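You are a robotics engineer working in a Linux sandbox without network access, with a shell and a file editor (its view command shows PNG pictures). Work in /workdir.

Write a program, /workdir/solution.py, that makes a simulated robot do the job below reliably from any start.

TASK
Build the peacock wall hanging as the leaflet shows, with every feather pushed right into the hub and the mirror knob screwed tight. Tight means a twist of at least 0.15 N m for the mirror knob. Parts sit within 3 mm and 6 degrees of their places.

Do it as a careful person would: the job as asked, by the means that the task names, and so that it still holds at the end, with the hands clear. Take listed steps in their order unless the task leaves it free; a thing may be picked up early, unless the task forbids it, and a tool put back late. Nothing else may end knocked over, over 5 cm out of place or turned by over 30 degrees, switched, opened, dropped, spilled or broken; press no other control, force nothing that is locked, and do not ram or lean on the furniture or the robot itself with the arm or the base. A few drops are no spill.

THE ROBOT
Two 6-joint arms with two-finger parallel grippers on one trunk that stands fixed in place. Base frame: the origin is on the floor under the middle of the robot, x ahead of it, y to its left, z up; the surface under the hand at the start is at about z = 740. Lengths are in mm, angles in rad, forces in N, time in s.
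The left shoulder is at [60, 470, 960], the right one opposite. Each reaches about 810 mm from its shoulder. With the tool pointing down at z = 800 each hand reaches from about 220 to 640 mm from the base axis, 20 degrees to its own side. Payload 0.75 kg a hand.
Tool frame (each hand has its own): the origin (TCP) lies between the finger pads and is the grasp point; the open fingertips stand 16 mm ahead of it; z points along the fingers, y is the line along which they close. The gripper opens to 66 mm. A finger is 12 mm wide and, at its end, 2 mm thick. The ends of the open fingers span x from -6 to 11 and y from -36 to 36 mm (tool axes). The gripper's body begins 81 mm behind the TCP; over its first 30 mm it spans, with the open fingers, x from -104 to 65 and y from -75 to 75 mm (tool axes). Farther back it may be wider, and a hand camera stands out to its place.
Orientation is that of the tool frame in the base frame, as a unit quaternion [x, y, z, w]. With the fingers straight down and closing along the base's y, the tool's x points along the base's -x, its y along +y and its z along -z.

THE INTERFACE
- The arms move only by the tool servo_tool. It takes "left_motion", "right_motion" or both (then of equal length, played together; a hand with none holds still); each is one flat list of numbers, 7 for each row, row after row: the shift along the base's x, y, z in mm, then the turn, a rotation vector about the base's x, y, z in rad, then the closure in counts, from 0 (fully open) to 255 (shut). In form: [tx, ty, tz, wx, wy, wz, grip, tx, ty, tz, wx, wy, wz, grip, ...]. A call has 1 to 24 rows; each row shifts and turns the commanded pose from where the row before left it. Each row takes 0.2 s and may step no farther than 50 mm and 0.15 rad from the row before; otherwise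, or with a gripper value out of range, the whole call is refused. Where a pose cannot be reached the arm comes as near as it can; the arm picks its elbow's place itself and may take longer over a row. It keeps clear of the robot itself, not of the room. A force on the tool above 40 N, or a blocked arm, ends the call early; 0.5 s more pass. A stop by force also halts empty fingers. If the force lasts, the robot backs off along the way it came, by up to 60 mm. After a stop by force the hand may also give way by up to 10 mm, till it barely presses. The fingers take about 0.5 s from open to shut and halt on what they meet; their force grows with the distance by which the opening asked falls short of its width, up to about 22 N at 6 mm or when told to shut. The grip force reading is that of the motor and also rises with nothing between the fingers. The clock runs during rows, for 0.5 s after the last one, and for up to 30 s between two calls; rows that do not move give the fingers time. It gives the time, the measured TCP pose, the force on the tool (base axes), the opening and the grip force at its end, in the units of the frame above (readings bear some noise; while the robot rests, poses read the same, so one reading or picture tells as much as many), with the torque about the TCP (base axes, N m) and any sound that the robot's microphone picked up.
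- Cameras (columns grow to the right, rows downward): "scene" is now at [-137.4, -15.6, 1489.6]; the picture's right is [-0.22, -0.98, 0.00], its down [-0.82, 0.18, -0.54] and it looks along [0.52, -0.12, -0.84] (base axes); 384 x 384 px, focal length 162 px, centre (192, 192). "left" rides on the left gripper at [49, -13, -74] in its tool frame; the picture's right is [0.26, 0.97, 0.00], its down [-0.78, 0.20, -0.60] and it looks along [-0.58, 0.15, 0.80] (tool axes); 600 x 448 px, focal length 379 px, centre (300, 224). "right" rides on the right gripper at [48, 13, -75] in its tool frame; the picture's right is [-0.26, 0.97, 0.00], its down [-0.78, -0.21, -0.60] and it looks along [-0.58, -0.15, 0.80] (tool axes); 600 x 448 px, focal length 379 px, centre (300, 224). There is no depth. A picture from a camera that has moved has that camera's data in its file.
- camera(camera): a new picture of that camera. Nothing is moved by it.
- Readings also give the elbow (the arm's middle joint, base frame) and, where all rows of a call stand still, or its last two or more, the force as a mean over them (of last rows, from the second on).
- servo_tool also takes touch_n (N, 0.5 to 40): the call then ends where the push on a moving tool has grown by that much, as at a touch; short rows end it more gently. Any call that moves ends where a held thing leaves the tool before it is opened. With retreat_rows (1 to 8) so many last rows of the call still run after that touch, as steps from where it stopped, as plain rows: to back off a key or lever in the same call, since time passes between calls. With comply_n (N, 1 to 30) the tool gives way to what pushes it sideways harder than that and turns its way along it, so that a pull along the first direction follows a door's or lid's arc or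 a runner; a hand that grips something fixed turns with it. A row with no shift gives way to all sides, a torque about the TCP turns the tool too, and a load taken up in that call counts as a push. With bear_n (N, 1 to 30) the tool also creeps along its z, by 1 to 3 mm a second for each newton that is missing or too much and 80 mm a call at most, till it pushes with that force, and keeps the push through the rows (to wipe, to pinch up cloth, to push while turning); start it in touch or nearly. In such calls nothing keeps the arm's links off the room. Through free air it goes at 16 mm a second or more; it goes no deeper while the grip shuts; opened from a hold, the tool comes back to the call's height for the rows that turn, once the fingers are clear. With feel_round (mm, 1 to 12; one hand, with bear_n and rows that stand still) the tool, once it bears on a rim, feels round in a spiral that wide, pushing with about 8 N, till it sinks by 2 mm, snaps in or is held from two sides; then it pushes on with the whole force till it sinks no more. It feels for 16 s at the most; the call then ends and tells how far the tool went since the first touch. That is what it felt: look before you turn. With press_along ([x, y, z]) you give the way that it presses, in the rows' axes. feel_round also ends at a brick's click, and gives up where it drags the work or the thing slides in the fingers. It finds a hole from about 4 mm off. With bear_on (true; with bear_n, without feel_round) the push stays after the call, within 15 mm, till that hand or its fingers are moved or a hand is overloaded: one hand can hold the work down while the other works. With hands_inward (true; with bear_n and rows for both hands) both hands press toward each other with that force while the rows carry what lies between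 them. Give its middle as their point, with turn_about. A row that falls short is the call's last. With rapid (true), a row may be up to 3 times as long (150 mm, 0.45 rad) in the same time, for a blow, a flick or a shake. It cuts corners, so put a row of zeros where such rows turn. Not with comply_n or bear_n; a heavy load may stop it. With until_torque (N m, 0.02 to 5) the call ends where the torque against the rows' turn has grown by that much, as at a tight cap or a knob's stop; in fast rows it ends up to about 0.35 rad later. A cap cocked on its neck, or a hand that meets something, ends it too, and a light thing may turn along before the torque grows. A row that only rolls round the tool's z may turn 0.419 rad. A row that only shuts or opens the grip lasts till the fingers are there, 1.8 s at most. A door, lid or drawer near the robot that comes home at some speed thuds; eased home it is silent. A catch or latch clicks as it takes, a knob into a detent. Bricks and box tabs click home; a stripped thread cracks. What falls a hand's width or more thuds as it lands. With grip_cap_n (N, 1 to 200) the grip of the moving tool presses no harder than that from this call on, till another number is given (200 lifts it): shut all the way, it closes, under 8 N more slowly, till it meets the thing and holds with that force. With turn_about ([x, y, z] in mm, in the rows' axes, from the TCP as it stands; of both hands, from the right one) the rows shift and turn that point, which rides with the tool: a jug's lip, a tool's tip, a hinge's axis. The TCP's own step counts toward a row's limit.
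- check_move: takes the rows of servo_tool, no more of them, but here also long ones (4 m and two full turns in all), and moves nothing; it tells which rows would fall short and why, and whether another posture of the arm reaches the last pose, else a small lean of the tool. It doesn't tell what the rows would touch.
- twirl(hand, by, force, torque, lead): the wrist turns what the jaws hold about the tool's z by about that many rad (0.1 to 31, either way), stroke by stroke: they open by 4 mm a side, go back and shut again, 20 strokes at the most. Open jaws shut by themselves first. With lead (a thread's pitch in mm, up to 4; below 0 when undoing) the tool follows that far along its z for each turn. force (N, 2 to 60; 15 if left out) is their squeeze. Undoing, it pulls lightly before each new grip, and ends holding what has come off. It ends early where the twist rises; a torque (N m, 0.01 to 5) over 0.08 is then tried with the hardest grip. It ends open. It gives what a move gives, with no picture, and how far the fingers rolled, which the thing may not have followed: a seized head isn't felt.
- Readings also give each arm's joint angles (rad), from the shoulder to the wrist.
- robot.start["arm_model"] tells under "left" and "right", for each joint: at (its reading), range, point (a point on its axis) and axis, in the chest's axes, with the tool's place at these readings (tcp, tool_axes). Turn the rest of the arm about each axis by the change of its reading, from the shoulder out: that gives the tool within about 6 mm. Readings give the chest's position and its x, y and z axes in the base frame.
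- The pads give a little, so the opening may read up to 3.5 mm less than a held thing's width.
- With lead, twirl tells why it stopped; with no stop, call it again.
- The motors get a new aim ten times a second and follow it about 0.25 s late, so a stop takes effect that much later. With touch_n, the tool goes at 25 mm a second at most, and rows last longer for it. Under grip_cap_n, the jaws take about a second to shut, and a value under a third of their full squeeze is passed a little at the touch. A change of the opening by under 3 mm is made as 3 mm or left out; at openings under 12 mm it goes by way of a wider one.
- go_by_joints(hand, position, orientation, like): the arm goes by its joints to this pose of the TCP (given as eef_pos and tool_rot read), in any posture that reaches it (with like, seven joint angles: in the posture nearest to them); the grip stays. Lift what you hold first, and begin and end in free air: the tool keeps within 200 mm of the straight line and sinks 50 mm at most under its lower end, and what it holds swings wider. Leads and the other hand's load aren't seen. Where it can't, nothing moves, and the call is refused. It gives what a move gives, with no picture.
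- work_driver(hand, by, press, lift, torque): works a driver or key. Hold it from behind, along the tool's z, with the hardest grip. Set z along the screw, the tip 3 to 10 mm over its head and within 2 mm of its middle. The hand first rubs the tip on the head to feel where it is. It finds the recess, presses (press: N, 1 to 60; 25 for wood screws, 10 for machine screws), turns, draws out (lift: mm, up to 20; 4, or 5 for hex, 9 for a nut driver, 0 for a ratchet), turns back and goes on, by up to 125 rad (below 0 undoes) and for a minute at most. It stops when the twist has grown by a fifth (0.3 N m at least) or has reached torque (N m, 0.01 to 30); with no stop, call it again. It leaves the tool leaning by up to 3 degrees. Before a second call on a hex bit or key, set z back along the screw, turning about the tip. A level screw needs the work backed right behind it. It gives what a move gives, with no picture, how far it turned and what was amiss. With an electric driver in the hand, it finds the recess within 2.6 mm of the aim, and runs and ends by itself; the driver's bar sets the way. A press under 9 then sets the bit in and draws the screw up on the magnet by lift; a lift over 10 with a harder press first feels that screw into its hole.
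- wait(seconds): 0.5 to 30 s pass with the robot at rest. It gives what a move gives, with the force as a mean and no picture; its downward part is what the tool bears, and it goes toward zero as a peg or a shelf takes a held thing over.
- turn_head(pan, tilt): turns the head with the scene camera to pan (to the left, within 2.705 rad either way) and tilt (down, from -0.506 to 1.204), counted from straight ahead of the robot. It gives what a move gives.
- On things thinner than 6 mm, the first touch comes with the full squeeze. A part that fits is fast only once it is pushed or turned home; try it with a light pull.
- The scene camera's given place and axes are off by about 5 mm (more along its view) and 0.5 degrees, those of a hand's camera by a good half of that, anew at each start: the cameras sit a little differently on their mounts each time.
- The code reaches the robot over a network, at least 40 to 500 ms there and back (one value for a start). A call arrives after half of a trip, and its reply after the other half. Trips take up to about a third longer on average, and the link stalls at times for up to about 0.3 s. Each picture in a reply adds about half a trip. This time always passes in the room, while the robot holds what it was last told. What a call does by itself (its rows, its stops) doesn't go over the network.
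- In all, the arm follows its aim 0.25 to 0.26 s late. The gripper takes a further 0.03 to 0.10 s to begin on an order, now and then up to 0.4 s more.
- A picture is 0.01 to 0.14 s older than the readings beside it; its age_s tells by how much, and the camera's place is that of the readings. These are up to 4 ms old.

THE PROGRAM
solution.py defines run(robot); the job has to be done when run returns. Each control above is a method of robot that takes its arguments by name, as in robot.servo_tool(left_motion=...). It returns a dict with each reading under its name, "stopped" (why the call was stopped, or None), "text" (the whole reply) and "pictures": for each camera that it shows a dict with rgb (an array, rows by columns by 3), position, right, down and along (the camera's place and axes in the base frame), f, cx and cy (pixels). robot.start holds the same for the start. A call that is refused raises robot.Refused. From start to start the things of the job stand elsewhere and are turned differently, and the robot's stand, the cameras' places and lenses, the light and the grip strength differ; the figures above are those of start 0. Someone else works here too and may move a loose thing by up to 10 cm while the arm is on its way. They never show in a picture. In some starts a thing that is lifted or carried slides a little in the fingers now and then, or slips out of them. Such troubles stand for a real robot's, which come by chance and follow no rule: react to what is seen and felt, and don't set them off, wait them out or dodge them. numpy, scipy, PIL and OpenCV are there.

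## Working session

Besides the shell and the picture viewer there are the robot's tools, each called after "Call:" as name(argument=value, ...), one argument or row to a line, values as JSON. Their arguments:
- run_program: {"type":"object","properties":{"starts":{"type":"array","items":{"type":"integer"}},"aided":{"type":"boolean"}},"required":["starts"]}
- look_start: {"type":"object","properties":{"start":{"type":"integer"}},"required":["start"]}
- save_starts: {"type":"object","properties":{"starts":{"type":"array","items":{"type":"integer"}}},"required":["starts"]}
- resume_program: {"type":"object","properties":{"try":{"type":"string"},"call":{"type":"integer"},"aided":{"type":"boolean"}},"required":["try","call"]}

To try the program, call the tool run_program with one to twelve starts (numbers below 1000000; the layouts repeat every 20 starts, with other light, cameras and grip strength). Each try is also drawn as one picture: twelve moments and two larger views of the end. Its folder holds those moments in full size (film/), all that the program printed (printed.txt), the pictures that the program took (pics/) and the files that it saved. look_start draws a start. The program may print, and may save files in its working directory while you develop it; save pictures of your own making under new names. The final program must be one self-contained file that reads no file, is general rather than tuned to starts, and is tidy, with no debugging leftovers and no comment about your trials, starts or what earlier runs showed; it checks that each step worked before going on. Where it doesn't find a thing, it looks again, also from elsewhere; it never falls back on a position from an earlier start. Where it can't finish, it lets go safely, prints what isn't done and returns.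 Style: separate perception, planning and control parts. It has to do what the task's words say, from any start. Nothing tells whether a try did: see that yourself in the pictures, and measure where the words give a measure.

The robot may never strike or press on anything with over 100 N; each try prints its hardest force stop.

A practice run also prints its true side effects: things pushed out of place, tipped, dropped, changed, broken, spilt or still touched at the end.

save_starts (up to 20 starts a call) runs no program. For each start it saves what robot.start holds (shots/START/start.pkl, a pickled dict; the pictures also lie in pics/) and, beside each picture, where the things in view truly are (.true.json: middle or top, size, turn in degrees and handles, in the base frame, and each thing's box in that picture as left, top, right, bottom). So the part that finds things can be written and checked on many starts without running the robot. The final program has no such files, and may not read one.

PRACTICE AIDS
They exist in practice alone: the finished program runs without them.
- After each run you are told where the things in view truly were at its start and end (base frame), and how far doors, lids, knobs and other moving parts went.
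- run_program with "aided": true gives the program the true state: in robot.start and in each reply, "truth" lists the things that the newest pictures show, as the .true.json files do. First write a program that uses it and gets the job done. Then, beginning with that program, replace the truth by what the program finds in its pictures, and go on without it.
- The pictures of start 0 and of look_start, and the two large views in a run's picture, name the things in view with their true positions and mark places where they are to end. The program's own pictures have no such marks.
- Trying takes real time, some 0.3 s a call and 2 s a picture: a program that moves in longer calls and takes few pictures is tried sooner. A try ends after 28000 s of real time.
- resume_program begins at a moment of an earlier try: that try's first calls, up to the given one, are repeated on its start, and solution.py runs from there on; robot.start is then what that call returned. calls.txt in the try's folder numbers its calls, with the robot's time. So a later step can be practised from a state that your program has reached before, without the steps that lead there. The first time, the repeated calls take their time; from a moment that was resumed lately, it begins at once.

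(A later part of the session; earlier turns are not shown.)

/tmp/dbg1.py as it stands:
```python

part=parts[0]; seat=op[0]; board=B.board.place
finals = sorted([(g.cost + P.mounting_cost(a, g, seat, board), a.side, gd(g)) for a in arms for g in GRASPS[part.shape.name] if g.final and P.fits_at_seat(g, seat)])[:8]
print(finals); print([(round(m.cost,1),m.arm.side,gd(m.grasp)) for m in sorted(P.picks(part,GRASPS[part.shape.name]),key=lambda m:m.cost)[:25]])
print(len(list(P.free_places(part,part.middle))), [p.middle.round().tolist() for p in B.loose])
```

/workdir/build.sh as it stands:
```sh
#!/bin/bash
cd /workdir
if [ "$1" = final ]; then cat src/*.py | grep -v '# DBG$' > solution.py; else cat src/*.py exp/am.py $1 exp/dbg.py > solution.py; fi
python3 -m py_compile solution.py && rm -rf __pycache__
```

```bash
cd /workdir && cat src/50_control.py
```

```text
# ======================================================================================
# Control
# ======================================================================================

class Setback(Exception):
    """A step has not worked out; the job then looks again and plans anew."""


class Arm:
    """One arm. Its soft joints sag and stick, so every aim leads the wanted angles by that much."""
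    STIFFNESS = np.array([80.0, 100.0, 120.0, 30.0, 30.0, 17.0]) * 1000

    def __init__(self, robot, side):
        self.robot, self.side, self.linkage = robot, side, Linkage(robot.start, side)
        self.offsets = np.zeros(6)
        self.asked = 66
        self.note(robot.start)
        self.way, self.trim = np.zeros(6), np.zeros(6)
        self.drift()

    def note(self, reply):
        self.reply = reply
        self.opening = reply[self.side + "_gripper_width"]
        read = pose(reply[self.side + "_eef_pos"], Rotation.from_quat(reply[self.side + "_tool_rot"]).as_matrix())
        self.joints, solved = joints_of(reply[self.side + "_joint angles"]), self.linkage.solve(read)
        if solved is not None and np.abs(solved - self.joints).max() < 0.02:
            self.joints = (self.joints + solved) / 2

    def call(self, control, **arguments):
        try:
            self.note(control(**arguments))
        except self.robot.Refused as refusal:
            self.drift()
            raise Setback(f"a move was refused: {refusal}") from refusal

    def drift(self):
        """After a move that ended early, the robot aims at about where the arm stands."""
        self.aim, self.command, self.adrift = self.joints, self.linkage.forward(self.joints), True

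    @property
    def tool(self):
        """Where the tool truly is."""
        return self.linkage.forward(self.joints + self.offsets)

    @property
    def twist(self):
        """The torque in N m with which the tool is turned clockwise, as seen from above."""
        return self.reply[self.side + "_wrist_torque"][2]

    def joints_for(self, tool):
        joints = self.linkage.solve(tool)
        if joints is None or not self.linkage.allows(joints - self.offsets):
            raise Setback("a pose is out of reach")
        return joints - self.offsets

    def lead(self, joints, way):
        """How far an aim has to lie beyond the joints for them to go on moving that way."""
        reach = norm((self.linkage.chain(joints)[1][3] - self.linkage.shoulder)[:2]) / 100
        sag = np.array([0, 2.8 - 4.9 * reach, -4.4 - 1.15 * reach, 0, 0, 0])
        play = np.array([4.0, 1.4 + 2.5 * reach, 7.5, 2.7, 2.0, 4.0])
        return (sag + way * play) / 1000

    def strain(self, joints, force):
        """How far an aim has to lie beyond the joints for the tool to bear with a force."""
        return 0 if force is None else self.linkage.jacobian(joints + self.offsets)[:3].T @ force / self.STIFFNESS

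    def anchor(self):
        """Makes sure of where the robot is aiming, after something else than rows has moved it."""
        aim = self.joints + self.lead(self.joints, 0)
        tool = self.linkage.forward(aim)
        self.call(self.robot.go_by_joints, hand=self.side, position=tool[:3, 3].tolist(),
                  orientation=Rotation.from_matrix(tool[:3, :3]).as_quat().tolist(), like=np.insert(aim, 2, 0).tolist())
        self.aim, self.command, self.way, self.adrift = aim, tool, np.zeros(6), False

    def rows_to(self, aim):
        """The rows from the present aim to a new one, in the steps that the robot resolves."""
        for count in range(1, 200):
            tools = [self.linkage.forward(joints) for joints in np.linspace(self.aim, aim, count + 1)]
            steps = [step_between(a, b) for a, b in zip(tools, tools[1:])]
            if all(norm(step[:3]) < 48 and norm(step[3:]) < 0.145 for step in steps) and (
                    np.abs(aim - self.aim).max() < 0.3 * count):
                break
        self.aim, rows = aim, []
        for tool in tools[1:]:
            step = step_between(self.command, tool)
            step = np.r_[step[:3].round(1), step[3:].round(4)]
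            self.command = stepped(self.command, step)
            rows.append([*step, round(255 * (1 - self.asked / 66))])
        return rows

    def send(self, aims):
        rows = [row for aim in aims for row in self.rows_to(aim)]
        for first in range(0, len(rows), 24):
            self.call(self.robot.servo_tool, **{self.side + "_motion": np.ravel(rows[first:first + 24]).tolist()})
            if self.reply["stopped"] or "out of reach" in self.reply["text"]:
                log("STOP", self.reply["text"].split("\n")[-1])  # DBG
                self.drift()
                raise Setback(self.reply["stopped"] or "the arm fell short")

    def follow(self, path, force=None, learn=False):
        """Runs through joint angles; with a force, the tool bears that way while it does."""
        aims, last = [], self.joints
        for joints in path:
            self.way = np.where(np.abs(joints - last) > 0.0004, np.sign(joints - last), self.way)
            aims.append(joints + self.lead(joints, self.way) + self.trim + self.strain(joints, force))
            last = joints
        self.send(aims + aims[-1:])
        if learn:
            self.trim += 0.25 * np.clip(path[-1] - self.joints, -0.006, 0.006)

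    def glide(self, *tools, speed=10.0, **options):
        """Straight moves of the tool from pose to pose, by speed mm a row."""
        path = []
        for start, end in zip((self.tool, *tools), tools):
            step = step_between(start, end)
            count = int(np.ceil(max(norm(step[:3]), 200 * norm(step[3:]), 0.1) / speed))
            path += [self.joints_for(stepped(start, step * (i + 1) / count)) for i in range(count)]
        if np.abs(np.diff([self.joints, *path], axis=0)).max() > 0.5:
            raise Setback("the wrist would have to swing round")
        self.follow(path, **options)

    def rest(self):
        """Takes all strain off the joints."""
        self.way = np.zeros(6)
        self.send([self.joints + self.lead(self.joints, 0) + self.trim])

    def set_opening(self, opening):
        """The fingers go to this opening during the next move."""
        self.asked = np.clip(opening, 0, 66)

    def grip(self, opening):
        self.set_opening(opening)
        self.send([self.aim] * 4)


class Hand:
    """What one arm does with things. load is the part that it holds, at the pose held in the tool frame."""
    TIP_DIP = 0.045
    SQUEEZE = 6.5
    HOLDING_FORCE = 6.0
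    KNOB_TWIST = 0.3
    LEAST_TWIST = 0.18
    KNOB_OPENING = 43

    def __init__(self, arm, bench, planner):
        self.arm, self.bench, self.planner, self.vision = arm, bench, planner, bench.vision
        self.load = self.held = self.grasp = None
        self.engaged = self.parked = False

    def within_reach(self, tool):
        nearer = self.planner.drawn_in(self.arm, tool)
        if nearer is None:
            raise Setback("a pose is out of reach")
        return nearer

    def rise(self, height=TRAVEL_Z):
        """Straight up, and inward where the arm is too short for that."""
        arm, tool = self.arm, self.arm.tool
        if tool[2, 3] < height - 5:
            stops = [self.planner.drawn_in(arm, raised(tool, by)) for by in np.linspace(0, height - tool[2, 3], 4)[1:]]
            if stops[0] is not None:
                arm.glide(*[stop for stop in stops if stop is not None], speed=12)
        if arm.adrift:
            arm.anchor()

    def run_along(self, path):
        if path is None:
            raise Setback("there is no way to a pose")
        if path:
            before = [self.arm.joints, *path][-2]
            run_in = (path[-1] - before) * min(0.5, 0.06 / np.abs(path[-1] - before).max())
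            self.parked = False
            self.arm.follow([*path[:-1], path[-1] - run_in, path[-1]])

    def travel(self, tool):
        self.rise()
        self.run_along(self.planner.route(self.arm, tool, hand_points(66)))

    def lift(self):
        """A feather whose stem is in the hub is drawn out first."""
        place = self.whereabouts()
        depth = HUB_RADIUS - norm(place[:2, 3])
        if "feather" in self.load.shape.name and depth > 0 and place[1, 3] > 0 and place[2, 3] < 6:
            self.arm.glide(self.tool_for(place @ flat(depth + 5, 0)), speed=3)
        self.rise(self.arm.tool[2, 3] + 26)
        if not self.load.tumbled:
            self.sight_load()

    def carry(self, tool):
        """Brings the part in the fingers over a pose of the tool."""
        points = np.r_[hand_points(round(self.grasp.width)), apply(self.held, self.load.shape.corners)]
        goal = self.within_reach(raised(tool, max(20, TRAVEL_Z - tool[2, 3])))
        self.run_along(self.planner.carrying_route(self.arm, goal, points))

    def park(self):
        if not self.parked:
            self.travel(self.planner.parking(self.arm))
            self.parked = True

    def look_from(self, tool):
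        self.arm.set_opening(66)
        self.travel(tool)
        return self.vision.shoot(self.arm)

    def hover(self, tool):
        """Goes to where the camera has a good look before the tool comes down to a pose."""
        self.travel(self.within_reach(raised(tool, max(LOOK_HEIGHT, TRAVEL_Z - tool[2, 3]))))

    def take(self, move):
        """Comes down from above a thing and shuts the fingers on it."""
        arm, thing, before = self.arm, move.thing, move.tool
        arm.glide(self.within_reach(shifted(raised(before, 40), before[:3, 0] * (8, 8, 0))), learn=True)
        if not thing.tumbled:
            thing.stirred(1.5, 0.02)
            if not self.vision.follow(self.vision.shoot(arm), thing) or norm((move.tool - before)[:3, 3]) > 7:
                raise Setback(f"the {thing.shape.name} is not where it was")
        arm.set_opening(move.opening)
        way = thing.place[:3, :3] @ move.grasp.way
        arm.glide(shifted(move.tool, way * (16 + 10 * thing.tumbled)), speed=6, learn=True)
        arm.glide(move.tool, speed=3)
        log("  down", st(step_between(move.tool, arm.tool)), move.opening)  # DBG
        if arm.tool[2, 3] > move.tool[2, 3] + 3:
            thing.stirred()
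            raise Setback(f"the fingers did not get round the {thing.shape.name}")
        self.grasp = move.grasp
        self.held = inverse(move.grasp.squared) if thing.tumbled else inverse(arm.tool) @ thing.place
        arm.grip(move.grasp.width - self.SQUEEZE)
        thing.stirred()
        log("  grip", arm.opening, move.grasp.width)  # DBG
        if not self.pinches() or arm.opening > move.grasp.width + 1.2 + 4 * thing.tumbled:
            raise Setback(f"the fingers missed the {thing.shape.name}")
        if thing is not self.bench.board:
            self.load = thing
            self.bench.forget(thing)

    def let_go(self, by=10):
        arm = self.arm
        arm.rest()
        arm.grip(arm.opening + by)
        part = self.unload()
        if part and part.tumbled:
            arm.glide(self.within_reach(arm.tool @ pose(-25 * UP)), speed=4)
        self.rise(max(TRAVEL_Z, arm.tool[2, 3] + 40))

    def unload(self):
        """Notes where the part has left the fingers, and returns it."""
        part, self.load, self.engaged = self.load, None, False
        if part:
            self.bench.last_seen[part.shape] = apply(self.arm.tool @ self.held, part.shape.centre)
        return part

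    def pinches(self):
        return self.arm.opening > self.arm.asked + 1.5

    def holds(self):
        return self.load is not None and self.pinches()

    def sight_load(self):
        """Takes a picture and measures how the part sits in the fingers."""
        if not self.holds():
            raise Setback(f"the {self.load.shape.name} has slipped out")
        picture, shape = self.vision.shoot(self.arm), self.load.shape
        self.bench.hide_behind_board(picture)
        fit = self.vision.in_hand(picture, shape, self.held)
        log("    in hand", fit.matched, fit.expected, st(step_between(self.held, self.vision.mounts[self.arm] @ fit.frame)), self.arm.opening)  # DBG
        if fit.convinces(0.35):
            self.held = self.vision.mounts[self.arm] @ fit.frame
        elif self.grasp.final:
            raise Setback(f"the {shape.name} does not show in the fingers")
        picture.solids = self.load.solids(inverse(self.vision.mounts[self.arm]) @ self.held)
        return picture

    def sight(self, seat, touched=False):
        """Measures the part and the board, and returns the part's pose in the board's frame."""
        board = self.bench.board
        board.stirred(*((3.0, 0.04) if touched else (0.7, 0.006)))
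        before = board.place  # DBG
        picture = self.sight_load()
        if not self.vision.follow(picture, board, roam=120) and self.bench.in_view(picture, board) > 60:
            if not self.engaged:
                self.rise(TRAVEL_Z + 60)
            if not self.vision.follow(self.sight_load(), board, roam=140):
                raise Setback("the board does not show")
        place = self.whereabouts()
        log("  sight", desc(inverse(seat.place) @ place), "board moved", st(step_between(before, board.place)), *sounds(self.arm))  # DBG
        return place

    def whereabouts(self):
        """The pose of the part in the fingers, in the board's frame."""
        return inverse(self.bench.board.place) @ self.arm.tool @ self.held

    def tool_for(self, place):
        """The tool's pose that puts the part at a place in the board's frame."""
        return self.bench.board.place @ place @ inverse(self.held)

    def enter(self, seat, gate):
        """Brings the part past the slot's mouth or a pin's top."""
        arm, distance = self.arm, seat.gates[gate]
        if seat.slides:
            ready = seat.before(distance + 12, 8, self.TIP_DIP)
            way = [seat.before(distance + 5, -1, self.TIP_DIP), seat.before(distance - 9, -1, self.TIP_DIP)]
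        else:
            ready, way = seat.before(distance + 5.5), [seat.before(distance - 5)]
        bias = np.zeros(3)
        for attempt in range(8 if seat.slides else 4):
            if attempt and seat.slides:
                arm.glide(self.tool_for(way[0]), speed=4)
            arm.glide(self.tool_for(ready), speed=5, learn=not attempt and not gate)
            self.engaged = gate > 0
            self.sight(seat, touched=attempt > 0)
            self.engaged = True
            arm.glide(*(self.tool_for(shifted(place, -bias)) for place in way), speed=2)
            place = self.sight(seat, touched=True)
            if not seat.slides and not seat.has_taken(place, gate):
                self.feel_for_pin(seat, gate)
                place = self.sight(seat, touched=True)
            if seat.has_taken(place, gate):
                return
            bias = np.clip(bias + 0.6 * seat.aside(place, gate), -4, 4) * seat.slides
            log("RETRY enter", seat.shape.name)  # DBG
        self.engaged = gate > 0
        raise Setback(f"the {seat.shape.name} does not go in")

    def feel_for_pin(self, seat, gate):
        """Circles the part ever wider on a pin's top, aiming below it, until it sinks; on one pin already, it swings."""
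        place, pin = seat.before(seat.gates[gate] - 5), np.r_[seat.pins[0], 0]
        for angles in np.arange(52).reshape(-1, 4) * np.pi / 4:
            places = []
            for angle, radius in zip(angles, (1 + angles / 9) / (1 + gate)):
                turn = turning_about(pin, rot_z(gate * radius * np.sin(angle / 2) / 40))
                places.append(shifted(place @ turn, heading(angle) * radius))
            self.arm.glide(*map(self.tool_for, places), speed=6)
            log("    feel %.1f" % radius, desc(inverse(seat.place) @ self.whereabouts()))  # DBG
            if seat.has_taken(self.whereabouts(), gate):
                return

    def press_home(self, seat):
        arm = self.arm
        inward = -(self.bench.board.place @ seat.place)[:3, :3] @ seat.entry
        if seat.slides:
            arm.glide(self.tool_for(seat.before(4, 0, 0.01)), speed=2)
        for force in (2, 3, 4.5, 6) if seat.slides else (2, 5):
            arm.glide(self.tool_for(seat.before(-1)), speed=1.5, force=inward * force)
            if seat.miss(self.sight(seat, touched=True))[0] < (0.7 if seat.slides else 2.5):
                return
            log("RETRY press", seat.shape.name)  # DBG

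    def mount(self, seat):
        """Sets the part in the fingers into its seat and lets go of it."""
        place = self.whereabouts()
        self.engaged = seat.has_taken(place)
        if self.engaged:
            place = self.sight(seat, touched=True)
        else:
            self.lift()
            for _ in range(3):
                self.carry(self.tool_for(seat.before(seat.gates[0] + 12)))
                place = self.sight(seat)
                if norm((place - seat.before(seat.gates[0] + 12))[:2, 3]) < 15:
                    break
            if self.planner.seat_effort(self.arm, inverse(self.held), seat, self.bench.board.place, 0.01) == np.inf:
                raise Setback("the seat is out of reach with this grasp")
        for gate in range(len(seat.gates)):
            if not seat.has_taken(place, gate):
                self.enter(seat, gate)
        if seat is not KNOB_SEAT:
            self.press_home(seat)
        self.let_go()

    def hold_board(self, tool):
        """Bears on the board with shut fingers."""
        arm = self.arm
        arm.set_opening(0)
        self.travel(raised(tool, 70))
        arm.glide(raised(tool, 10), learn=True)
        arm.glide(raised(tool, -2), speed=2, force=-UP * self.HOLDING_FORCE)
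        log("  holding", desc(tool), st(step_between(tool, arm.tool)), arm.reply[arm.side + "_ft_force"])  # DBG

    def screw(self):
        """Turns the knob down, stroke by stroke, until it resists enough; tells whether it did."""
        twists, peaks = [], []
        self.arm.set_opening(self.KNOB_OPENING)
        self.travel(self.planner.over_knob(self.arm, self.bench.board.place, 20))
        for _ in range(14):
            height = self.grip_knob()
            peaks.append(self.stroke(0.15 if height < 2.8 else 0.6, twists))
            self.arm.rest()
            self.arm.grip(self.KNOB_OPENING)
            if height < 2.8 and (peaks[-1] > self.KNOB_TWIST or sum(peak > self.LEAST_TWIST for peak in peaks) > 1):
                return True
            back = self.planner.over_knob(self.arm, self.bench.board.place, 20)
            self.arm.follow([self.arm.joints_for(tool) for tool in (raised(self.arm.tool, 6), back)])
        return False

    def grip_knob(self):
        """Comes down on the knob on the stud and grips it hard; returns its height over home."""
        arm, board = self.arm, self.bench.board
        picture = self.vision.shoot(arm)
        board.stirred()
        before = board.place  # DBG
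        if not self.vision.follow(picture, board, roam=100):
            raise Setback("the board does not show")
        place = self.bench.check(picture, KNOB_SEAT)
        log("  knob", place is not None and desc(inverse(KNOB_SEAT.place) @ place), "board moved", st(step_between(before, board.place)))  # DBG
        height, tool = 0.0 if place is None else KNOB_SEAT.miss(place)[0], self.planner.over_knob(arm, board.place, 20)
        if norm((tool - arm.tool)[:2, 3]) > 10:
            raise Setback("the board has moved")
        arm.glide(raised(tool, max(height, 2.5) - 20), speed=2)
        arm.grip(2 * (KNOB_RADIUS - self.SQUEEZE))
        if not self.pinches():
            raise Setback("the knob is not on the stud")
        return height

    def stroke(self, step, twists):
        """Turns the knob about its own axis; returns the most by which the twist rose over that of a free knob."""
        arm, peak = self.arm, 0.0
        start = arm.tool
        for angle in np.arange(step, 2 * STROKE + 0.01, step):
            tool = turning_about(apply(start, FINGERTIP), rot_z(-angle)) @ start
            arm.follow([arm.joints_for(tool)])
            twists.append(arm.twist)
            rise = arm.twist - np.median(twists)
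            peak = max(peak, rise)
            log("    roll %.2f twist %.2f" % (angle, twists[-1]), arm.reply[arm.side + "_ft_force"], arm.opening, st(step_between(tool, arm.tool)), *sounds(arm))  # DBG
            if peak > self.KNOB_TWIST or peak > 0.15 and rise < peak - 0.1 or norm((arm.tool - tool)[:2, 3]) > 3.5:
                break
        return peak

    def put_down(self, place):
        arm, part = self.arm, self.load
        self.lift()
        tool = place @ self.grasp.release
        self.carry(tool)
        if not part.tumbled:
            self.sight_load()
            levelled = place @ inverse(self.held)
            if not part.shape.round and self.planner.effort(arm, levelled, 0.02) < np.inf:
                tool = levelled
            tool = raised(tool, place[2, 3] + 0.5 - apply(tool @ self.held, part.shape.rim)[:, 2].min())
        arm.glide(raised(tool, 14), learn=True)
        arm.glide(tool, speed=3)
        lying = arm.tool @ self.held
        log("  release", desc(lying), st(step_between(tool, arm.tool)))  # DBG
        self.let_go(66 if part.tumbled and abs(self.held[1, 2]) < 0.5 else 10)
        if not part.tumbled:
            self.bench.loose.append(part.put(flat(*lying[:2, 3], place[2, 3], yaw_of(lying)), (4, 4, 1.5, 0.1)))

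    def drag(self, place):
        """Draws the board, held by a pin, along the table."""
        board = self.bench.board
        shift = (place - board.place)[:3, 3] * (1, 1, 0)
        start = self.arm.tool
        try:
            self.arm.glide(shifted(start, shift), speed=4)
        finally:
            board.put(shifted(board.place, (self.arm.tool - start)[:3, 3] * (1, 1, 0)), (10, 10, 0.5, 0.2))
        self.let_go(14)

    def set_aside(self):
        """Puts the part in the fingers down on the nearest free place."""
        self.grasp = copy(self.grasp)
        self.grasp.final = False
        for place in self.planner.free_places(self.load, self.arm.tool[:3, 3]):
            if self.planner.room_to_let_go(self.arm, self.load, self.grasp, place):
                return self.put_down(place)

    def recover(self):
        """After a setback, leaves the hand empty and clear of everything."""
        for _ in range(3):
            try:
                if self.holds() and not self.engaged:
                    self.set_aside()
                if self.pinches():
                    self.let_go()
                self.unload()
                return self.rise()
            except Setback as setback:
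                print("Setback:", setback)
```

```bash
cd /workdir && cat src/60_job.py && cat dev/t_plan.py && cat exp/dbg.py
```

```text
# ======================================================================================
# The job
# ======================================================================================

class Job:
    SETBACKS = 4
    TOLERANCE = 2.0
    SIDES = (0.0, 1.3, -1.3)

    def __init__(self, robot):
        self.robot = robot
        arms = [Arm(robot, side) for side in ("left", "right")]
        self.vision = Vision(robot, arms)
        self.bench = Bench(self.vision)
        self.planner = Planner(self.bench, arms)
        self.hands = {arm: Hand(arm, self.bench, self.planner) for arm in arms}
        self.active, self.tight = None, False
        self.drags, self.setbacks, self.searches = 8, 0, 0
        self.refits, self.fumbles, self.unfound = Counter(), Counter(), Counter()

    def use(self, arm):
        """The hand of an arm, with the other one out of its way."""
        self.other(self.hands[arm]).park()
        self.active = self.hands[arm]
        return self.active

    def other(self, hand):
        return next(other for other in self.hands.values() if other is not hand)

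    def look_at(self, point, height, turn=0.0, arms=None, slantwise=False):
        """A picture of a point on the table, or None if no hand can get one."""
        for arm in arms or self.planner.nearest_arms(point):
            tool = self.planner.viewpoint(arm, point, height, turn, slantwise)
            if tool is not None:
                return self.use(arm).look_from(tool)
        return None

    def survey(self):
        for arm, hand in self.hands.items():
            hand.rise()
            self.vision.shoot(arm)
            hand.park()
        for pan, tilt in ((0, 0.91), (0, 0.75), (0.25, 1.0), (-0.25, 1.0)):
            self.robot.turn_head(pan=pan, tilt=tilt)
            if self.bench.survey(Picture(self.robot.camera(camera="scene")["pictures"]["scene"])):
                return
        raise Setback("the board, the trays and the leaflet do not all show")

    def find_board(self, arm=None, turn=0.0):
        """A picture of the board, whose place is then known."""
        board = self.bench.board
        for height, more in ((150, 0), (230, 0), (230, 1), (300, -1)):
            picture = self.look_at(board.place[:3, 3], height, turn + more, arm and [arm])
            if picture and self.vision.follow(picture, board, roam=140):
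                return picture
        raise Setback("the board does not show")

    def calibrate(self, arm):
        """Views of the board from three sides tell how far the joints' readings are off."""
        for turn in self.SIDES:
            self.find_board(arm, turn)
            log("cal", arm.side, arm.offsets * 1e3, desc(self.bench.board.place))  # DBG

    def open_seats(self, seats=SEATS):
        return [seat for seat in seats if seat not in self.bench.filled]

    def missing(self):
        """How many parts of each shape the open seats need beyond those that are known."""
        return Counter(seat.shape for seat in self.open_seats()) - Counter(part.shape for part in self.bench.loose)

    def scan(self, point, height=210, turn=0.0):
        picture = self.look_at(point, height, turn)
        if picture:
            self.bench.observe(picture, point, 190)
        return picture

    def examine(self, shape, point):
        """Looks at a point slantwise from three sides, for a part that may lie any way up."""
        bench, part = self.bench, None
        for _ in range(3):
            pictures = (self.look_at(point, 95, turn + 0.3 * np.sin(self.searches), slantwise=True)
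                        for turn in (0.0, 2.0, -2.0))
            views = [bench.clues(picture, shape) for picture in pictures if picture]
            part = bench.make_out(views, shape, point) if views else None
            if part is None or norm((part.middle - point)[:2]) < 30:
                break
            point = part.middle
        if part:
            bench.loose.append(part if self.fumbles[shape] > 1 else bench.settled(part))

    def search(self):
        """Looks for the missing parts where they were last, and from there outward over the table."""
        bench = self.bench
        self.searches += 1
        for shape in self.missing():
            if shape in bench.last_seen:
                self.examine(shape, bench.last_seen[shape])
        for height, turn in ((210, 0.0), (170, 1.2 * (-1) ** self.searches)):
            points = [np.array(point) for point in product((300, 490, 680), range(-600, 601, 200), [TABLE_Z])]
            while points and self.missing():
                shape = next(iter(self.missing()))
                hint = np.mean([part.middle for part in bench.parts(shape)] or [bench.board.middle], 0)
                points.sort(key=lambda point: norm((point - bench.last_seen.get(shape, hint))[:2]))
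                point = points.pop(0)
                picture = self.scan(point, height, turn)
                if picture and shape in self.missing() and (turn or shape in bench.last_seen):
                    spots, area = bench.traces([bench.clues(picture, shape)], point, 130, (10,))
                    log("    traces", shape.name, round(area), spots[:1].round())  # DBG
                    if area > 90:
                        self.examine(shape, np.median(spots, 0))
        self.unfound = self.missing()

    def review(self, seat, picture):
        """Tells whether a picture shows a seat's part; if that is not home, it counts as loose again."""
        bench = self.bench
        place = bench.check(picture, seat)
        if place is None:
            return False
        log("  review", SEATS.index(seat), seat.shape.name, desc(inverse(seat.place) @ place), "error %.1f" % seat.error(place))  # DBG
        allowed = min(self.TOLERANCE + 0.4 * self.refits[seat], 3.0)
        bench.mark(seat, seat.has_taken(place) if seat is KNOB_SEAT else seat.error(place) < allowed)
        if seat not in bench.filled:
            log("RETRY refit", seat.shape.name)  # DBG
            self.refits[seat] += 1
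            bench.loose.append(bench.thing(seat.shape.name, bench.board.place @ place, (2, 2, 1, 0.05)))
        return True

    def inspect(self, seats, picture=None):
        """Looks at seats, from other sides if need be; one whose part does not show counts as open."""
        board, unseen, views = self.bench.board, list(seats), Counter()
        while unseen:
            board.stirred()
            if picture and self.vision.follow(picture, board, roam=100):
                unseen = [seat for seat in unseen if not self.review(seat, picture)]
            if unseen and views[unseen[0]] == len(self.SIDES):
                self.bench.mark(unseen.pop(0), False)
            if unseen:
                spot = apply(board.place @ unseen[0].place, unseen[0].shape.middle)
                picture = self.look_at((spot + board.place[:3, 3]) / 2, 140, self.SIDES[views[unseen[0]]])
                views[unseen[0]] += 1

    def confirm(self, seat):
        self.active.arm.grip(66)
        self.inspect([seat], self.vision.shoot(self.active.arm))

    def plan(self, seats):
        """The board is drawn into reach while it is bare, for feathers shake loose on the way."""
        bench, planner = self.bench, self.planner
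        for part in bench.loose:
            if part.tumbled and (move := planner.righting_move(part)):
                return move
        parts = [part for part in bench.loose if not part.tumbled and any(part.shape is seat.shape for seat in seats)]
        if not parts:
            return None
        move = planner.board_move(SEATS) if self.drags and not bench.filled else None
        self.drags = self.drags - 1 if move else 0
        return move or planner.next_move(parts, seats) or planner.board_move(seats, gain=0.0)

    def approach(self, move):
        """Looks at a thing from above; returns the move as it is best in the light of that, or None."""
        hand = self.use(move.arm)
        hand.arm.set_opening(66)
        hand.hover(move.tool)
        if move.thing.tumbled:
            return move
        picture, before = self.vision.shoot(hand.arm), move.tool
        if move.thing is self.bench.board:
            move.thing.stirred()
            seen = self.vision.follow(picture, move.thing, roam=140)
            return move if seen and norm((move.tool - before)[:3, 3]) < 10 else None
        self.bench.observe(picture, move.thing.middle, 130)
        if move.thing not in self.bench.loose or norm(step_between(before, move.tool) * (1, 1, 1, 99, 99, 99)) > 15:
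            return None
        picks = [pick for pick in self.planner.picks(move.thing, [move.grasp]) if pick.arm is move.arm]
        if not picks or picks[0].cost > move.cost + 1:
            return None
        move.opening = picks[0].opening
        return move

    def carry_out(self, move):
        hand = self.active
        hand.take(move)
        if move.thing is self.bench.board:
            hand.drag(move.place)
            hand.arm.grip(66)
            if not self.vision.follow(self.vision.shoot(hand.arm), move.thing, roam=60):
                self.find_board()
            log("  dragged", desc(move.thing.place))  # DBG
        elif move.seat is None:
            hand.put_down(move.place)
        else:
            hand.mount(move.seat)
            self.confirm(move.seat)

    def advance(self, seats):
        """Makes one move toward filling the seats, once every part is accounted for."""
        if self.missing() - self.unfound:
            self.search()
        self.unfound &= self.missing()
        move = self.plan(seats)
        if move is None:
            self.find_board()
            for part in self.bench.loose:
                if part.tumbled or any(part.shape is seat.shape for seat in seats):
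                    self.distrust(part)
            self.search()
            move = self.plan(seats)
        self.attempt(move)

    def distrust(self, part):
        """The part will be looked for anew."""
        self.fumbles[part.shape] += 1
        self.bench.forget(part)

    def attempt(self, move):
        if move is None:
            raise Setback("nothing in reach would help")
        log("MOVE", move.arm.side, move.thing.shape.name, desc(move.thing.place), gd(move.grasp), "cost %.1f" % move.cost, "seat %d" % SEATS.index(move.seat) if move.seat else desc(move.place), "TUMBLED" * move.thing.tumbled)  # DBG
        try:
            if self.approach(move):
                self.carry_out(move)
                self.fumbles[move.thing.shape] = 0
            else:
                self.planner.failures[move.thing, move.arm, move.grasp] += 0.3
                self.fumbles[move.thing.shape] += move.thing not in self.bench.loose
                log("RETRY approach")  # DBG
        except Setback as setback:
            print("Setback:", setback)
            self.planner.failures[move.thing, move.arm, move.grasp] += 1.5
            self.take_stock(move)

    def take_stock(self, move):
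        """After a move has failed, empties the hand and finds out what has become of the thing."""
        at_seat, left_lying = self.active.engaged, move.thing in self.bench.loose
        self.active.recover()
        if at_seat:
            self.confirm(move.seat)
        elif left_lying:
            self.planner.misses += [apply(move.tool, FINGERTIP)] * move.thing.tumbled
            self.distrust(move.thing)

    def fill(self, step):
        """Carries out one step of the leaflet, and puts right what shifts meanwhile."""
        seats = [seat for seat in SEATS if seat in step or seat.slides and SEATS.index(seat) < SEATS.index(step[0])]
        for _ in range(14 + 5 * len(step)):
            if not self.open_seats(seats):
                self.inspect(seats)
            if not self.open_seats(seats):
                return
            self.advance(next(filter(None, map(self.open_seats, LEAFLET_STEPS.values()))))
        raise Setback("a step of the leaflet does not come to an end")

    def tighten(self):
        """One hand holds the board down while the other one screws the knob tight."""
        self.fill([KNOB_SEAT])
        while (plan := self.planner.knob_plan(self.bench.board.place)) is None:
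            self.attempt(self.planner.board_move([KNOB_SEAT], gain=0.0))
        turner = self.hands[plan[0]]
        self.use(self.other(turner).arm).hold_board(plan[1])
        self.active = turner
        self.tight = turner.screw()
        turner.rise(turner.arm.tool[2, 3] + 50)
        self.other(turner).park()
        if not self.tight:
            raise Setback("the knob does not get tight")

    def persist(self, action, *arguments):
        """Carries out an action, and begins it again after a setback."""
        while True:
            try:
                return action(*arguments)
            except Exception as setback:
                if not isinstance(setback, Setback): log("PRINT CRASH", _trace())  # DBG
                self.setbacks += 1
                if self.setbacks > self.SETBACKS:
                    raise Setback(setback) from setback
                print("Setback:", setback)
                self.empty_hands()

    def empty_hands(self):
        for hand in self.hands.values():
            hand.recover()

    def prepare(self):
        self.persist(self.survey)
        for arm, tray in zip(self.hands, self.bench.trays):
            self.persist(self.calibrate, arm)
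            for x in (-75, 75):
                self.persist(self.scan, apply(tray.place, (x, 0, 0)))
        self.persist(self.search)

    def build(self):
        for step in LEAFLET_STEPS.values():
            self.persist(self.fill, step)
        self.persist(self.tighten)
        self.persist(self.fill, [KNOB_SEAT])

    def withdraw(self):
        self.empty_hands()
        for hand in self.hands.values():
            try:
                hand.park()
            except Setback as setback:
                print("Setback:", setback)

    def report(self):
        undone = [title for title, seats in LEAFLET_STEPS.items() if self.open_seats(seats)]
        undone += ["tightening the knob"] * (not self.tight)
        print(f"Not done: {', '.join(undone)}." if undone else "The peacock is built, and its knob is tight.")


def run(robot):
    job = Job(robot)
    try:
        job.prepare()
        job.build()
    except Setback as setback:
        print("Giving up:", setback)
    job.withdraw()
    job.report()
exec(open('dev/lay.py').read().split("if __name__")[0])
_put=Thing.put; Thing.put=lambda s,p,d=(1,1,1,.01): _put(s,p,d)
def log(*a): print(*a) if VERB else None
VERB=len(sys.argv)>2
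class FakeArm:
    def __init__(s,S,side): s.side=side; s.linkage=Linkage(S,side); s.offsets=np.zeros(6); s.joints=np.zeros(6)
def gd(g): 
    z=g.frame[:3,2]; return 'w%.0f t%.0f c%.1f'%(g.width,np.degrees(np.arccos(-z[2])),g.cost)
for s in eval(sys.argv[1]):
    S=start_of(s); arms=[FakeArm(S,h) for h in('left','right')]; V=Vision(None,arms); B=Bench(V); t0=time.time()
    assert B.survey(Picture(S['pictures']['scene'])); wings=['right wing','left wing']
    for t in truths(s):
        if 'tray' in t['name']: B.trays[0 if 'long' in t['name'] else 1].put(flat(*t['centre'][:2],740,t['yaw']*DEG+np.pi/2)); continue
        n,T=truth_pose(t,wings.pop() if 'wing' in t['name'] else None)
        if n=='board': B.board.put(T,(1,1,1,.01))
        else: B.loose.append(B.thing(n,T))
    if not B.parts(SHAPES['knob']): B.loose.append(B.thing('knob',shifted(B.parts(SHAPES['body'])[0].place,(-100,0,0))))
    P=Planner(B,arms); out=[]
    for title,seats in LEAFLET_STEPS.items():
        for it in range(25):
            op=[x for x in seats if x not in B.filled]
            if not op: break
            parts=[p for p in B.loose if any(p.shape is x.shape for x in op)]
            if not parts: out.append('NOPART'); break
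            
            grp=op if op[0].slides else [x for x in SEATS if not x.slides and x not in B.filled]
            m=(not B.filled and P.board_move(SEATS)) or P.next_move(parts,op)
            if m is None:
                m=P.board_move(op,0.0)
            if m is None:
                out.append('STUCK')
                print('board',B.board.place[:3,3].round(),round(yaw_of(B.board.place)/DEG),'leaflet',B.leaflet.place[:3,3].round(),round(yaw_of(B.leaflet.place)/DEG),'front',B.front,[SEATS.index(x) for x in op],[(p.middle.round(),round(yaw_of(p.place)/DEG),len(P.picks(p,GRASPS[p.shape.name]))) for p in parts],P.board_cost(B.board.place,op))
                if VERB: exec(open('/tmp/dbg1.py').read())
                break
            if m.thing is B.board: out.append('D%s%s'%(m.arm.side[0],(m.place-m.thing.place)[:2,3].round().astype(int).tolist())); B.board.put(m.place)
            elif m.seat: out.append('%s%.0f/%.1f'%(m.arm.side[0],np.degrees(np.arcsin(m.grasp.frame[0,2])),m.cost)); B.loose.remove(m.thing); B.mark(m.seat,True)
            else: out.append('R%s%.0f'%(m.arm.side[0],m.grasp.width)); m.thing.put(m.place)
        out.append('|')
    k=P.knob_plan(B.board.place); out.append('K'+(k[0].side if k else 'NONE'))
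    print(s,' '.join(out),'%.0fs'%(time.time()-t0),flush=True)


import pickle, io, zlib, base64, time as _time
np.set_printoptions(precision=1, suppress=True, linewidth=190)
_LOG = []
_CALLS = [0, 0]
def log(*a):
    _LOG.append("%4d/%03d " % tuple(_CALLS) + " ".join(str(x) for x in a))
_print = print
def print(*a):
    log("PRINT", *a)
def desc(T): return '[%.1f %.1f %.1f | %.1f %.1f %.1f]' % (*T[:3, 3], *(rotvec(T) / DEG))
def st(v): return '[%.1f %.1f %.1f | %.1f %.1f %.1f]' % (*v[:3], *(v[3:] / DEG))
def gd(g): return 'w%.0f lean(%.0f %.0f)' % (g.width, *np.degrees(np.arcsin(g.frame[:2, 2])))
def sounds(a): return [l for l in a.reply['text'].split('\n') if any(w in l for w in ('sound', 'click', 'thud', 'heard', 'microphone', 'crack'))]
class _Spy:
    def __init__(self, robot): self.r = robot; self.start = robot.start; self.Refused = robot.Refused; self.truth = None
    def __getattr__(self, name):
        def call(**k):
            if _CALLS[0] > globals().get("MAX_CALLS", 1800): raise KeyboardInterrupt
            reply = getattr(self.r, name)(**k); _CALLS[0] += 1
            if name == "camera": _CALLS[1] += 1
            if reply.get("truth") and name == "camera": _TRUTH[_CALLS[1]] = reply["truth"]
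            return reply
        return call
_TRUTH = {}
_FOUND = []
def _trace():
    import traceback; return "\n".join(l for l in traceback.format_exc().split("\n") if "^^" not in l)[-330:]
def _names(robot):
    d = {"robot": robot}
    d.update({"c:" + k: v for k, v in globals().items() if isinstance(v, type) and v.__module__ == Job.__module__})
    d.update({"s:" + k: v for k, v in SHAPES.items()})
    d.update({"t:%d" % i: v for i, v in enumerate(SEATS)})
    d.update({"g:%s:%d" % (k, i): g for k, v in GRASPS.items() for i, g in enumerate(v)})
    return d
def _dump(job):
    ids = {id(v): k for k, v in _names(job.robot).items()}
    class P(pickle.Pickler):
        def persistent_id(self, o):
            if isinstance(o, Shape) and id(o) not in ids: return "s:board"
            if isinstance(o, np.ndarray) and o.ndim == 3: return "none"
            return ids.get(id(o))
    f = io.BytesIO(); P(f).dump((job, _CALLS)); open("state_%d.bin" % _CALLS[0], "wb").write(base64.b64encode(zlib.compress(f.getvalue())))
def _load(text, robot):
    names = _names(robot)
    class U(pickle.Unpickler):
        def persistent_load(self, k): return names.get(k)
    job, calls = U(io.BytesIO(zlib.decompress(base64.b64decode(text)))).load()
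    _CALLS[0] = calls[0]
    job.bench.mark(None, False)
    return job
_SHOTS = {}
_shoot = Vision.shoot
def _sh(self, arm):
    p = _shoot(self, arm); job = _JOB[0]; b = job.bench; h = job.hands[arm]
    _SHOTS[_CALLS[1]] = dict(call=_CALLS[0], side=arm.side, joints=p.joints, opening=arm.opening, camera=self.camera(p), mount=self.mounts[arm], offsets=arm.offsets,
        board=b.board and b.board.place, filled=[SEATS.index(s) for s in b.filled], load=h.load and h.load.shape.name, held=h.held, loose=[(t.shape.name, t.place) for t in b.loose], trays=[t.place for t in b.trays], leaflet=b.leaflet and b.leaflet.place)
    return p
Vision.shoot = _sh
_JOB = [None]
_init = Job.__init__
def _in(self, robot): _JOB[0] = self; _init(self, robot)
Job.__init__ = _in
_advance = Job.advance
def _adv(self, seats):
    _dump(self); _advance(self, seats)
Job.advance = _adv
_run = run
def run(robot):
    robot.start.setdefault('arm_model', AM)
    t0, c0 = _time.time(), _time.process_time()
    try:
        if "STATE" in globals():
            job = _JOB[0] = _load(STATE, _Spy(robot))
            try: globals().get("resumed", Job.build)(job)
            except Setback as e: print("Giving up:", e)
            if "resumed" not in globals(): job.withdraw(); job.report()
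        else:
            _run(_Spy(robot))
    except KeyboardInterrupt: log("PRINT too many calls")
    except Exception:
        import traceback; log("PRINT CRASH", "\n".join(l for l in traceback.format_exc().split("\n") if "^^" not in l)[-330:])
    open("log.txt", "w").write("\n".join(_LOG) + "\n")
    pickle.dump((_TRUTH, _SHOTS), open("truth.pkl", "wb")); pickle.dump(_FOUND, open("found.pkl", "wb"))
    from collections import Counter
    _print("\n".join(l.replace("PRINT ", "").replace("Setback: ", "")[:75] if "CRASH" not in l else l for l in _LOG if "PRINT" in l)[-700:])
    _print(dict(Counter(l.split("RETRY ")[1] for l in _LOG if "RETRY" in l)), "moves", sum("MOVE" in l for l in _LOG), _CALLS, "real %.0f cpu %.0f" % (_time.time() - t0, _time.process_time() - c0))
```

```bash
cd /workdir && ./build.sh && (python3 dev/t_plan.py "range(10)" > /tmp/p1.txt 2>&1 & python3 dev/t_plan.py "range(10,20)" > /tmp/p2.txt 2>&1; wait); cat /tmp/p1.txt /tmp/p2.txt | cut -c1-330
```

```text
0 Dr[-40, 40] r0/0.0 r-0/0.5 r10/1.1 r10/1.1 | l0/0.0 l0/0.0 l0/0.0 Rl30 r10/1.3 Dr[-20, -40] Rl7 r0/0.2 | r0/0.0 r0/0.0 | r-0/0.0 | r0/0.0 | Kright 12s
1 Dr[-40, -20] r0/0.0 r0/0.0 r0/0.0 r-0/0.5 | l0/0.0 Rl30 r0/0.0 Rl30 r0/0.0 Rl30 r0/0.0 Rl7 r20/3.1 | r0/0.0 r0/0.0 | r-0/0.0 | r0/0.0 | Kleft 10s
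2 Dl[-20, -30] Dl[-20, -40] r0/0.0 r10/1.7 Rr24 r10/1.2 Rr24 l0/0.0 | l0/0.0 l0/0.0 l10/1.4 l20/3.1 Dl[0, 53] Dl[0, 50] l10/1.2 | r0/0.2 r-6/0.4 | r0/0.4 | r9/0.4 | Kleft 14s
3 Dr[-50, -20] Dr[-30, -20] Dr[-20, 0] r0/0.0 r0/0.0 r10/1.1 r10/1.1 | l0/0.0 l0/0.0 l0/0.0 l-10/0.5 Rl30 r20/3.6 | r-0/0.0 r0/0.0 | r-0/0.0 | r0/0.0 | Kright 12s
4 Dr[-40, 20] r0/0.0 r10/1.1 r10/1.1 Rr24 l0/0.2 | l0/0.0 l0/0.0 l0/0.0 Rl30 r0/0.2 Rl30 r20/3.3 | r0/0.0 r0/0.0 | r0/0.0 | r0/0.0 | Kright 12s
5 Dl[-40, -20] Dl[-40, -20] r0/0.0 Rr24 l-10/0.5 Rr24 l-10/0.5 Rr24 l-10/0.5 | l0/0.0 l0/0.0 l0/0.0 l0/0.0 l10/1.4 | r-0/0.0 r0/0.1 | r0/0.0 | r0/0.0 | Kright 12s
6 Dl[-50, -10] Dl[-40, -20] r-10/0.4 r-10/0.5 Rr24 l10/1.1 Rr24 l0/0.0 | l0/0.0 l0/0.0 l0/0.1 l10/1.1 Rl7 l10/1.3 | Rr40 l0/0.0 Rr40 l0/0.0 | Rr40 l0/0.4 | Rr27 l0/0.0 | Kleft 15s
7 Dl[-40, -20] Dl[-40, -20] Dr[-40, -20] r0/0.0 r0/0.0 r0/0.0 r-0/0.5 | l0/0.0 Rl30 r-10/0.4 Rl30 r-10/0.4 Rl30 r-10/0.4 Rl7 r20/3.1 | r0/0.0 Rr44 l-0/0.0 | r-0/0.0 | r0/0.0 | Kleft 28s
8 Dl[-30, -10] Dl[-20, 0] r0/0.0 r0/0.0 r-20/1.9 Rr24 l0/0.3 | l0/0.0 l0/0.2 l10/1.1 l20/3.1 l20/3.1 | r-12/1.8 r-19/2.4 | r-0/1.5 | r-9/0.8 | Kleft 5s
9 Dr[-40, -20] r0/0.0 r0/0.0 r0/0.0 r0/0.0 | l10/1.1 l10/1.1 Rl30 r10/1.3 Rl30 r10/1.3 Rl7 r10/1.9 | r-0/0.0 r0/0.0 | r0/0.0 | r0/0.0 | Kleft 19s
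10 Dl[-30, -20] Dl[-40, 40] r0/0.0 r0/0.0 r0/0.0 Rr7 r0/0.1 | l10/1.1 l10/1.1 l10/1.2 l20/3.1 Rl30 r0/0.0 | r-6/0.7 r6/2.3 | r-0/0.5 | r-0/0.5 | Kleft 13s
11 Dl[-47, 7] Dl[-50, 0] Dl[-40, 20] r0/0.0 r0/0.0 Rr24 l0/0.0 Rr24 l0/0.0 | l0/0.0 l0/0.0 l0/0.0 l10/1.1 l10/1.1 | r0/0.0 r-6/0.5 | r0/0.0 | r0/0.0 | Kleft 9s
12 Dr[-40, -13] Dr[-40, -10] Dr[-40, 0] r0/0.0 r0/0.0 r0/0.5 Rr7 r0/0.2 | l0/0.0 Rl30 r0/0.0 Rl30 r0/0.0 Rl30 r0/0.0 Dr[0, 60] Rl30 l20/3.3 | r-0/0.2 r-6/0.7 | r-0/0.4 | r-9/0.4 | Kleft 10s
13 Dr[0, 20] r0/0.0 r0/0.0 r-0/0.5 r0/0.5 | Rl30 r0/0.0 Rl30 r0/0.0 Rl30 r0/0.0 Rl30 r10/1.1 Rl30 r20/3.1 | r0/0.0 r0/0.0 | r-0/0.0 | r0/0.0 | Kleft 7s
14 Dr[-10, 30] Dr[-20, 20] r0/0.0 r0/0.0 Rr24 l0/0.0 Rr24 l0/0.0 | l0/0.0 l0/0.0 l0/0.2 l10/1.1 l10/1.1 | r-0/0.0 r0/0.0 | r0/0.0 | r0/0.0 | Kright 7s
15 Dl[-47, -7] Dl[-50, 10] Dl[-40, -20] r0/0.0 r0/0.0 r20/3.3 Rr24 l0/0.1 | l0/0.0 l0/0.0 l0/0.0 l10/1.1 Rl7 r0/0.0 | r0/0.0 r0/0.0 | r0/0.0 | r0/0.0 | Kleft 8s
16 Dl[-40, -20] Dl[-40, -20] Dl[-40, -20] r0/0.0 r0/0.0 r0/0.0 Rr24 l10/1.2 | l0/0.0 l0/0.0 l10/1.3 l20/3.1 Rl30 r-10/0.4 | r-12/2.0 Rr40 l-6/0.4 | r-0/1.6 | r-10/1.8 | Kleft 15s
17 Dl[-40, -10] Dl[-40, -20] r0/0.0 r0/0.1 Rr24 l0/0.0 Rr24 l0/0.0 | l0/0.0 l0/0.0 l0/0.0 l10/1.3 Rl7 r-10/0.4 | r0/0.0 r0/0.0 | r0/0.0 | r0/0.0 | Kleft 8s
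18 Dr[-40, 13] Dl[-40, 10] Dl[-40, 0] r0/0.0 r0/0.0 r20/3.1 Rr24 l-10/0.4 | l0/0.0 l0/0.0 l10/1.1 l20/3.1 Rl7 r0/0.0 | r0/0.0 r0/0.0 | r0/0.0 | r0/0.0 | Kleft 6s
board [371. -44. 750.] -6 leaflet [665. -35. 740.] 0 front 260.0 [9] [(array([ 584., -255.,  755.]), -162, 0)] 0.0
19 Dr[-40, 7] Dr[-40, 10] Dr[-40, 0] r0/0.0 r10/1.4 r10/1.6 r20/3.1 | l0/0.0 l0/0.0 l0/0.1 l10/1.1 Rl30 r20/3.1 | r0/0.0 STUCK | r-0/0.0 | r0/0.0 | Kright 8s
```

Call:
look_start(
  start=19,
)

```text
time: 0.0
left_eef_pos: [336.1, 107.7, 982.9]
left_tool_rot: [0.002, 1.0, 0.009, -0.007]
left_ft_force: [0.4, 0.2, 0.3]
left_wrist_torque: [0.01, 0.0, -0.01]
left_gripper_width: 66.0
left_gripper_force: 0.0
left_joint angles: [0.92, 0.363, 0.0, 1.332, 0.002, 1.47, 0.915]
left_elbow: [158.0, 340.9, 1219.1]
right_eef_pos: [358.6, -214.0, 1057.5]
right_tool_rot: [-0.002, 1.0, -0.007, -0.007]
right_ft_force: [0.1, -0.1, -0.2]
right_wrist_torque: [0.01, 0.0, 0.0]
right_gripper_width: 66.0
right_gripper_force: 0.0
right_joint angles: [0.709, 0.129, 0.0, 1.417, -0.002, 1.616, 0.705]
right_elbow: [134.0, -406.0, 1250.0]
chest position: [0.0, -0.0, 960.0]
chest axes: [[1.0, 0.0, 0.0], [0.0, 1.0, 0.0], [0.0, 0.0, 1.0]]
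head pan, tilt: [-0.14, 1.007]
pictures: runs/032_start19/pics/000_scene.png, runs/032_start19/pics/000_right.png, runs/032_start19/pics/000_left.png
```

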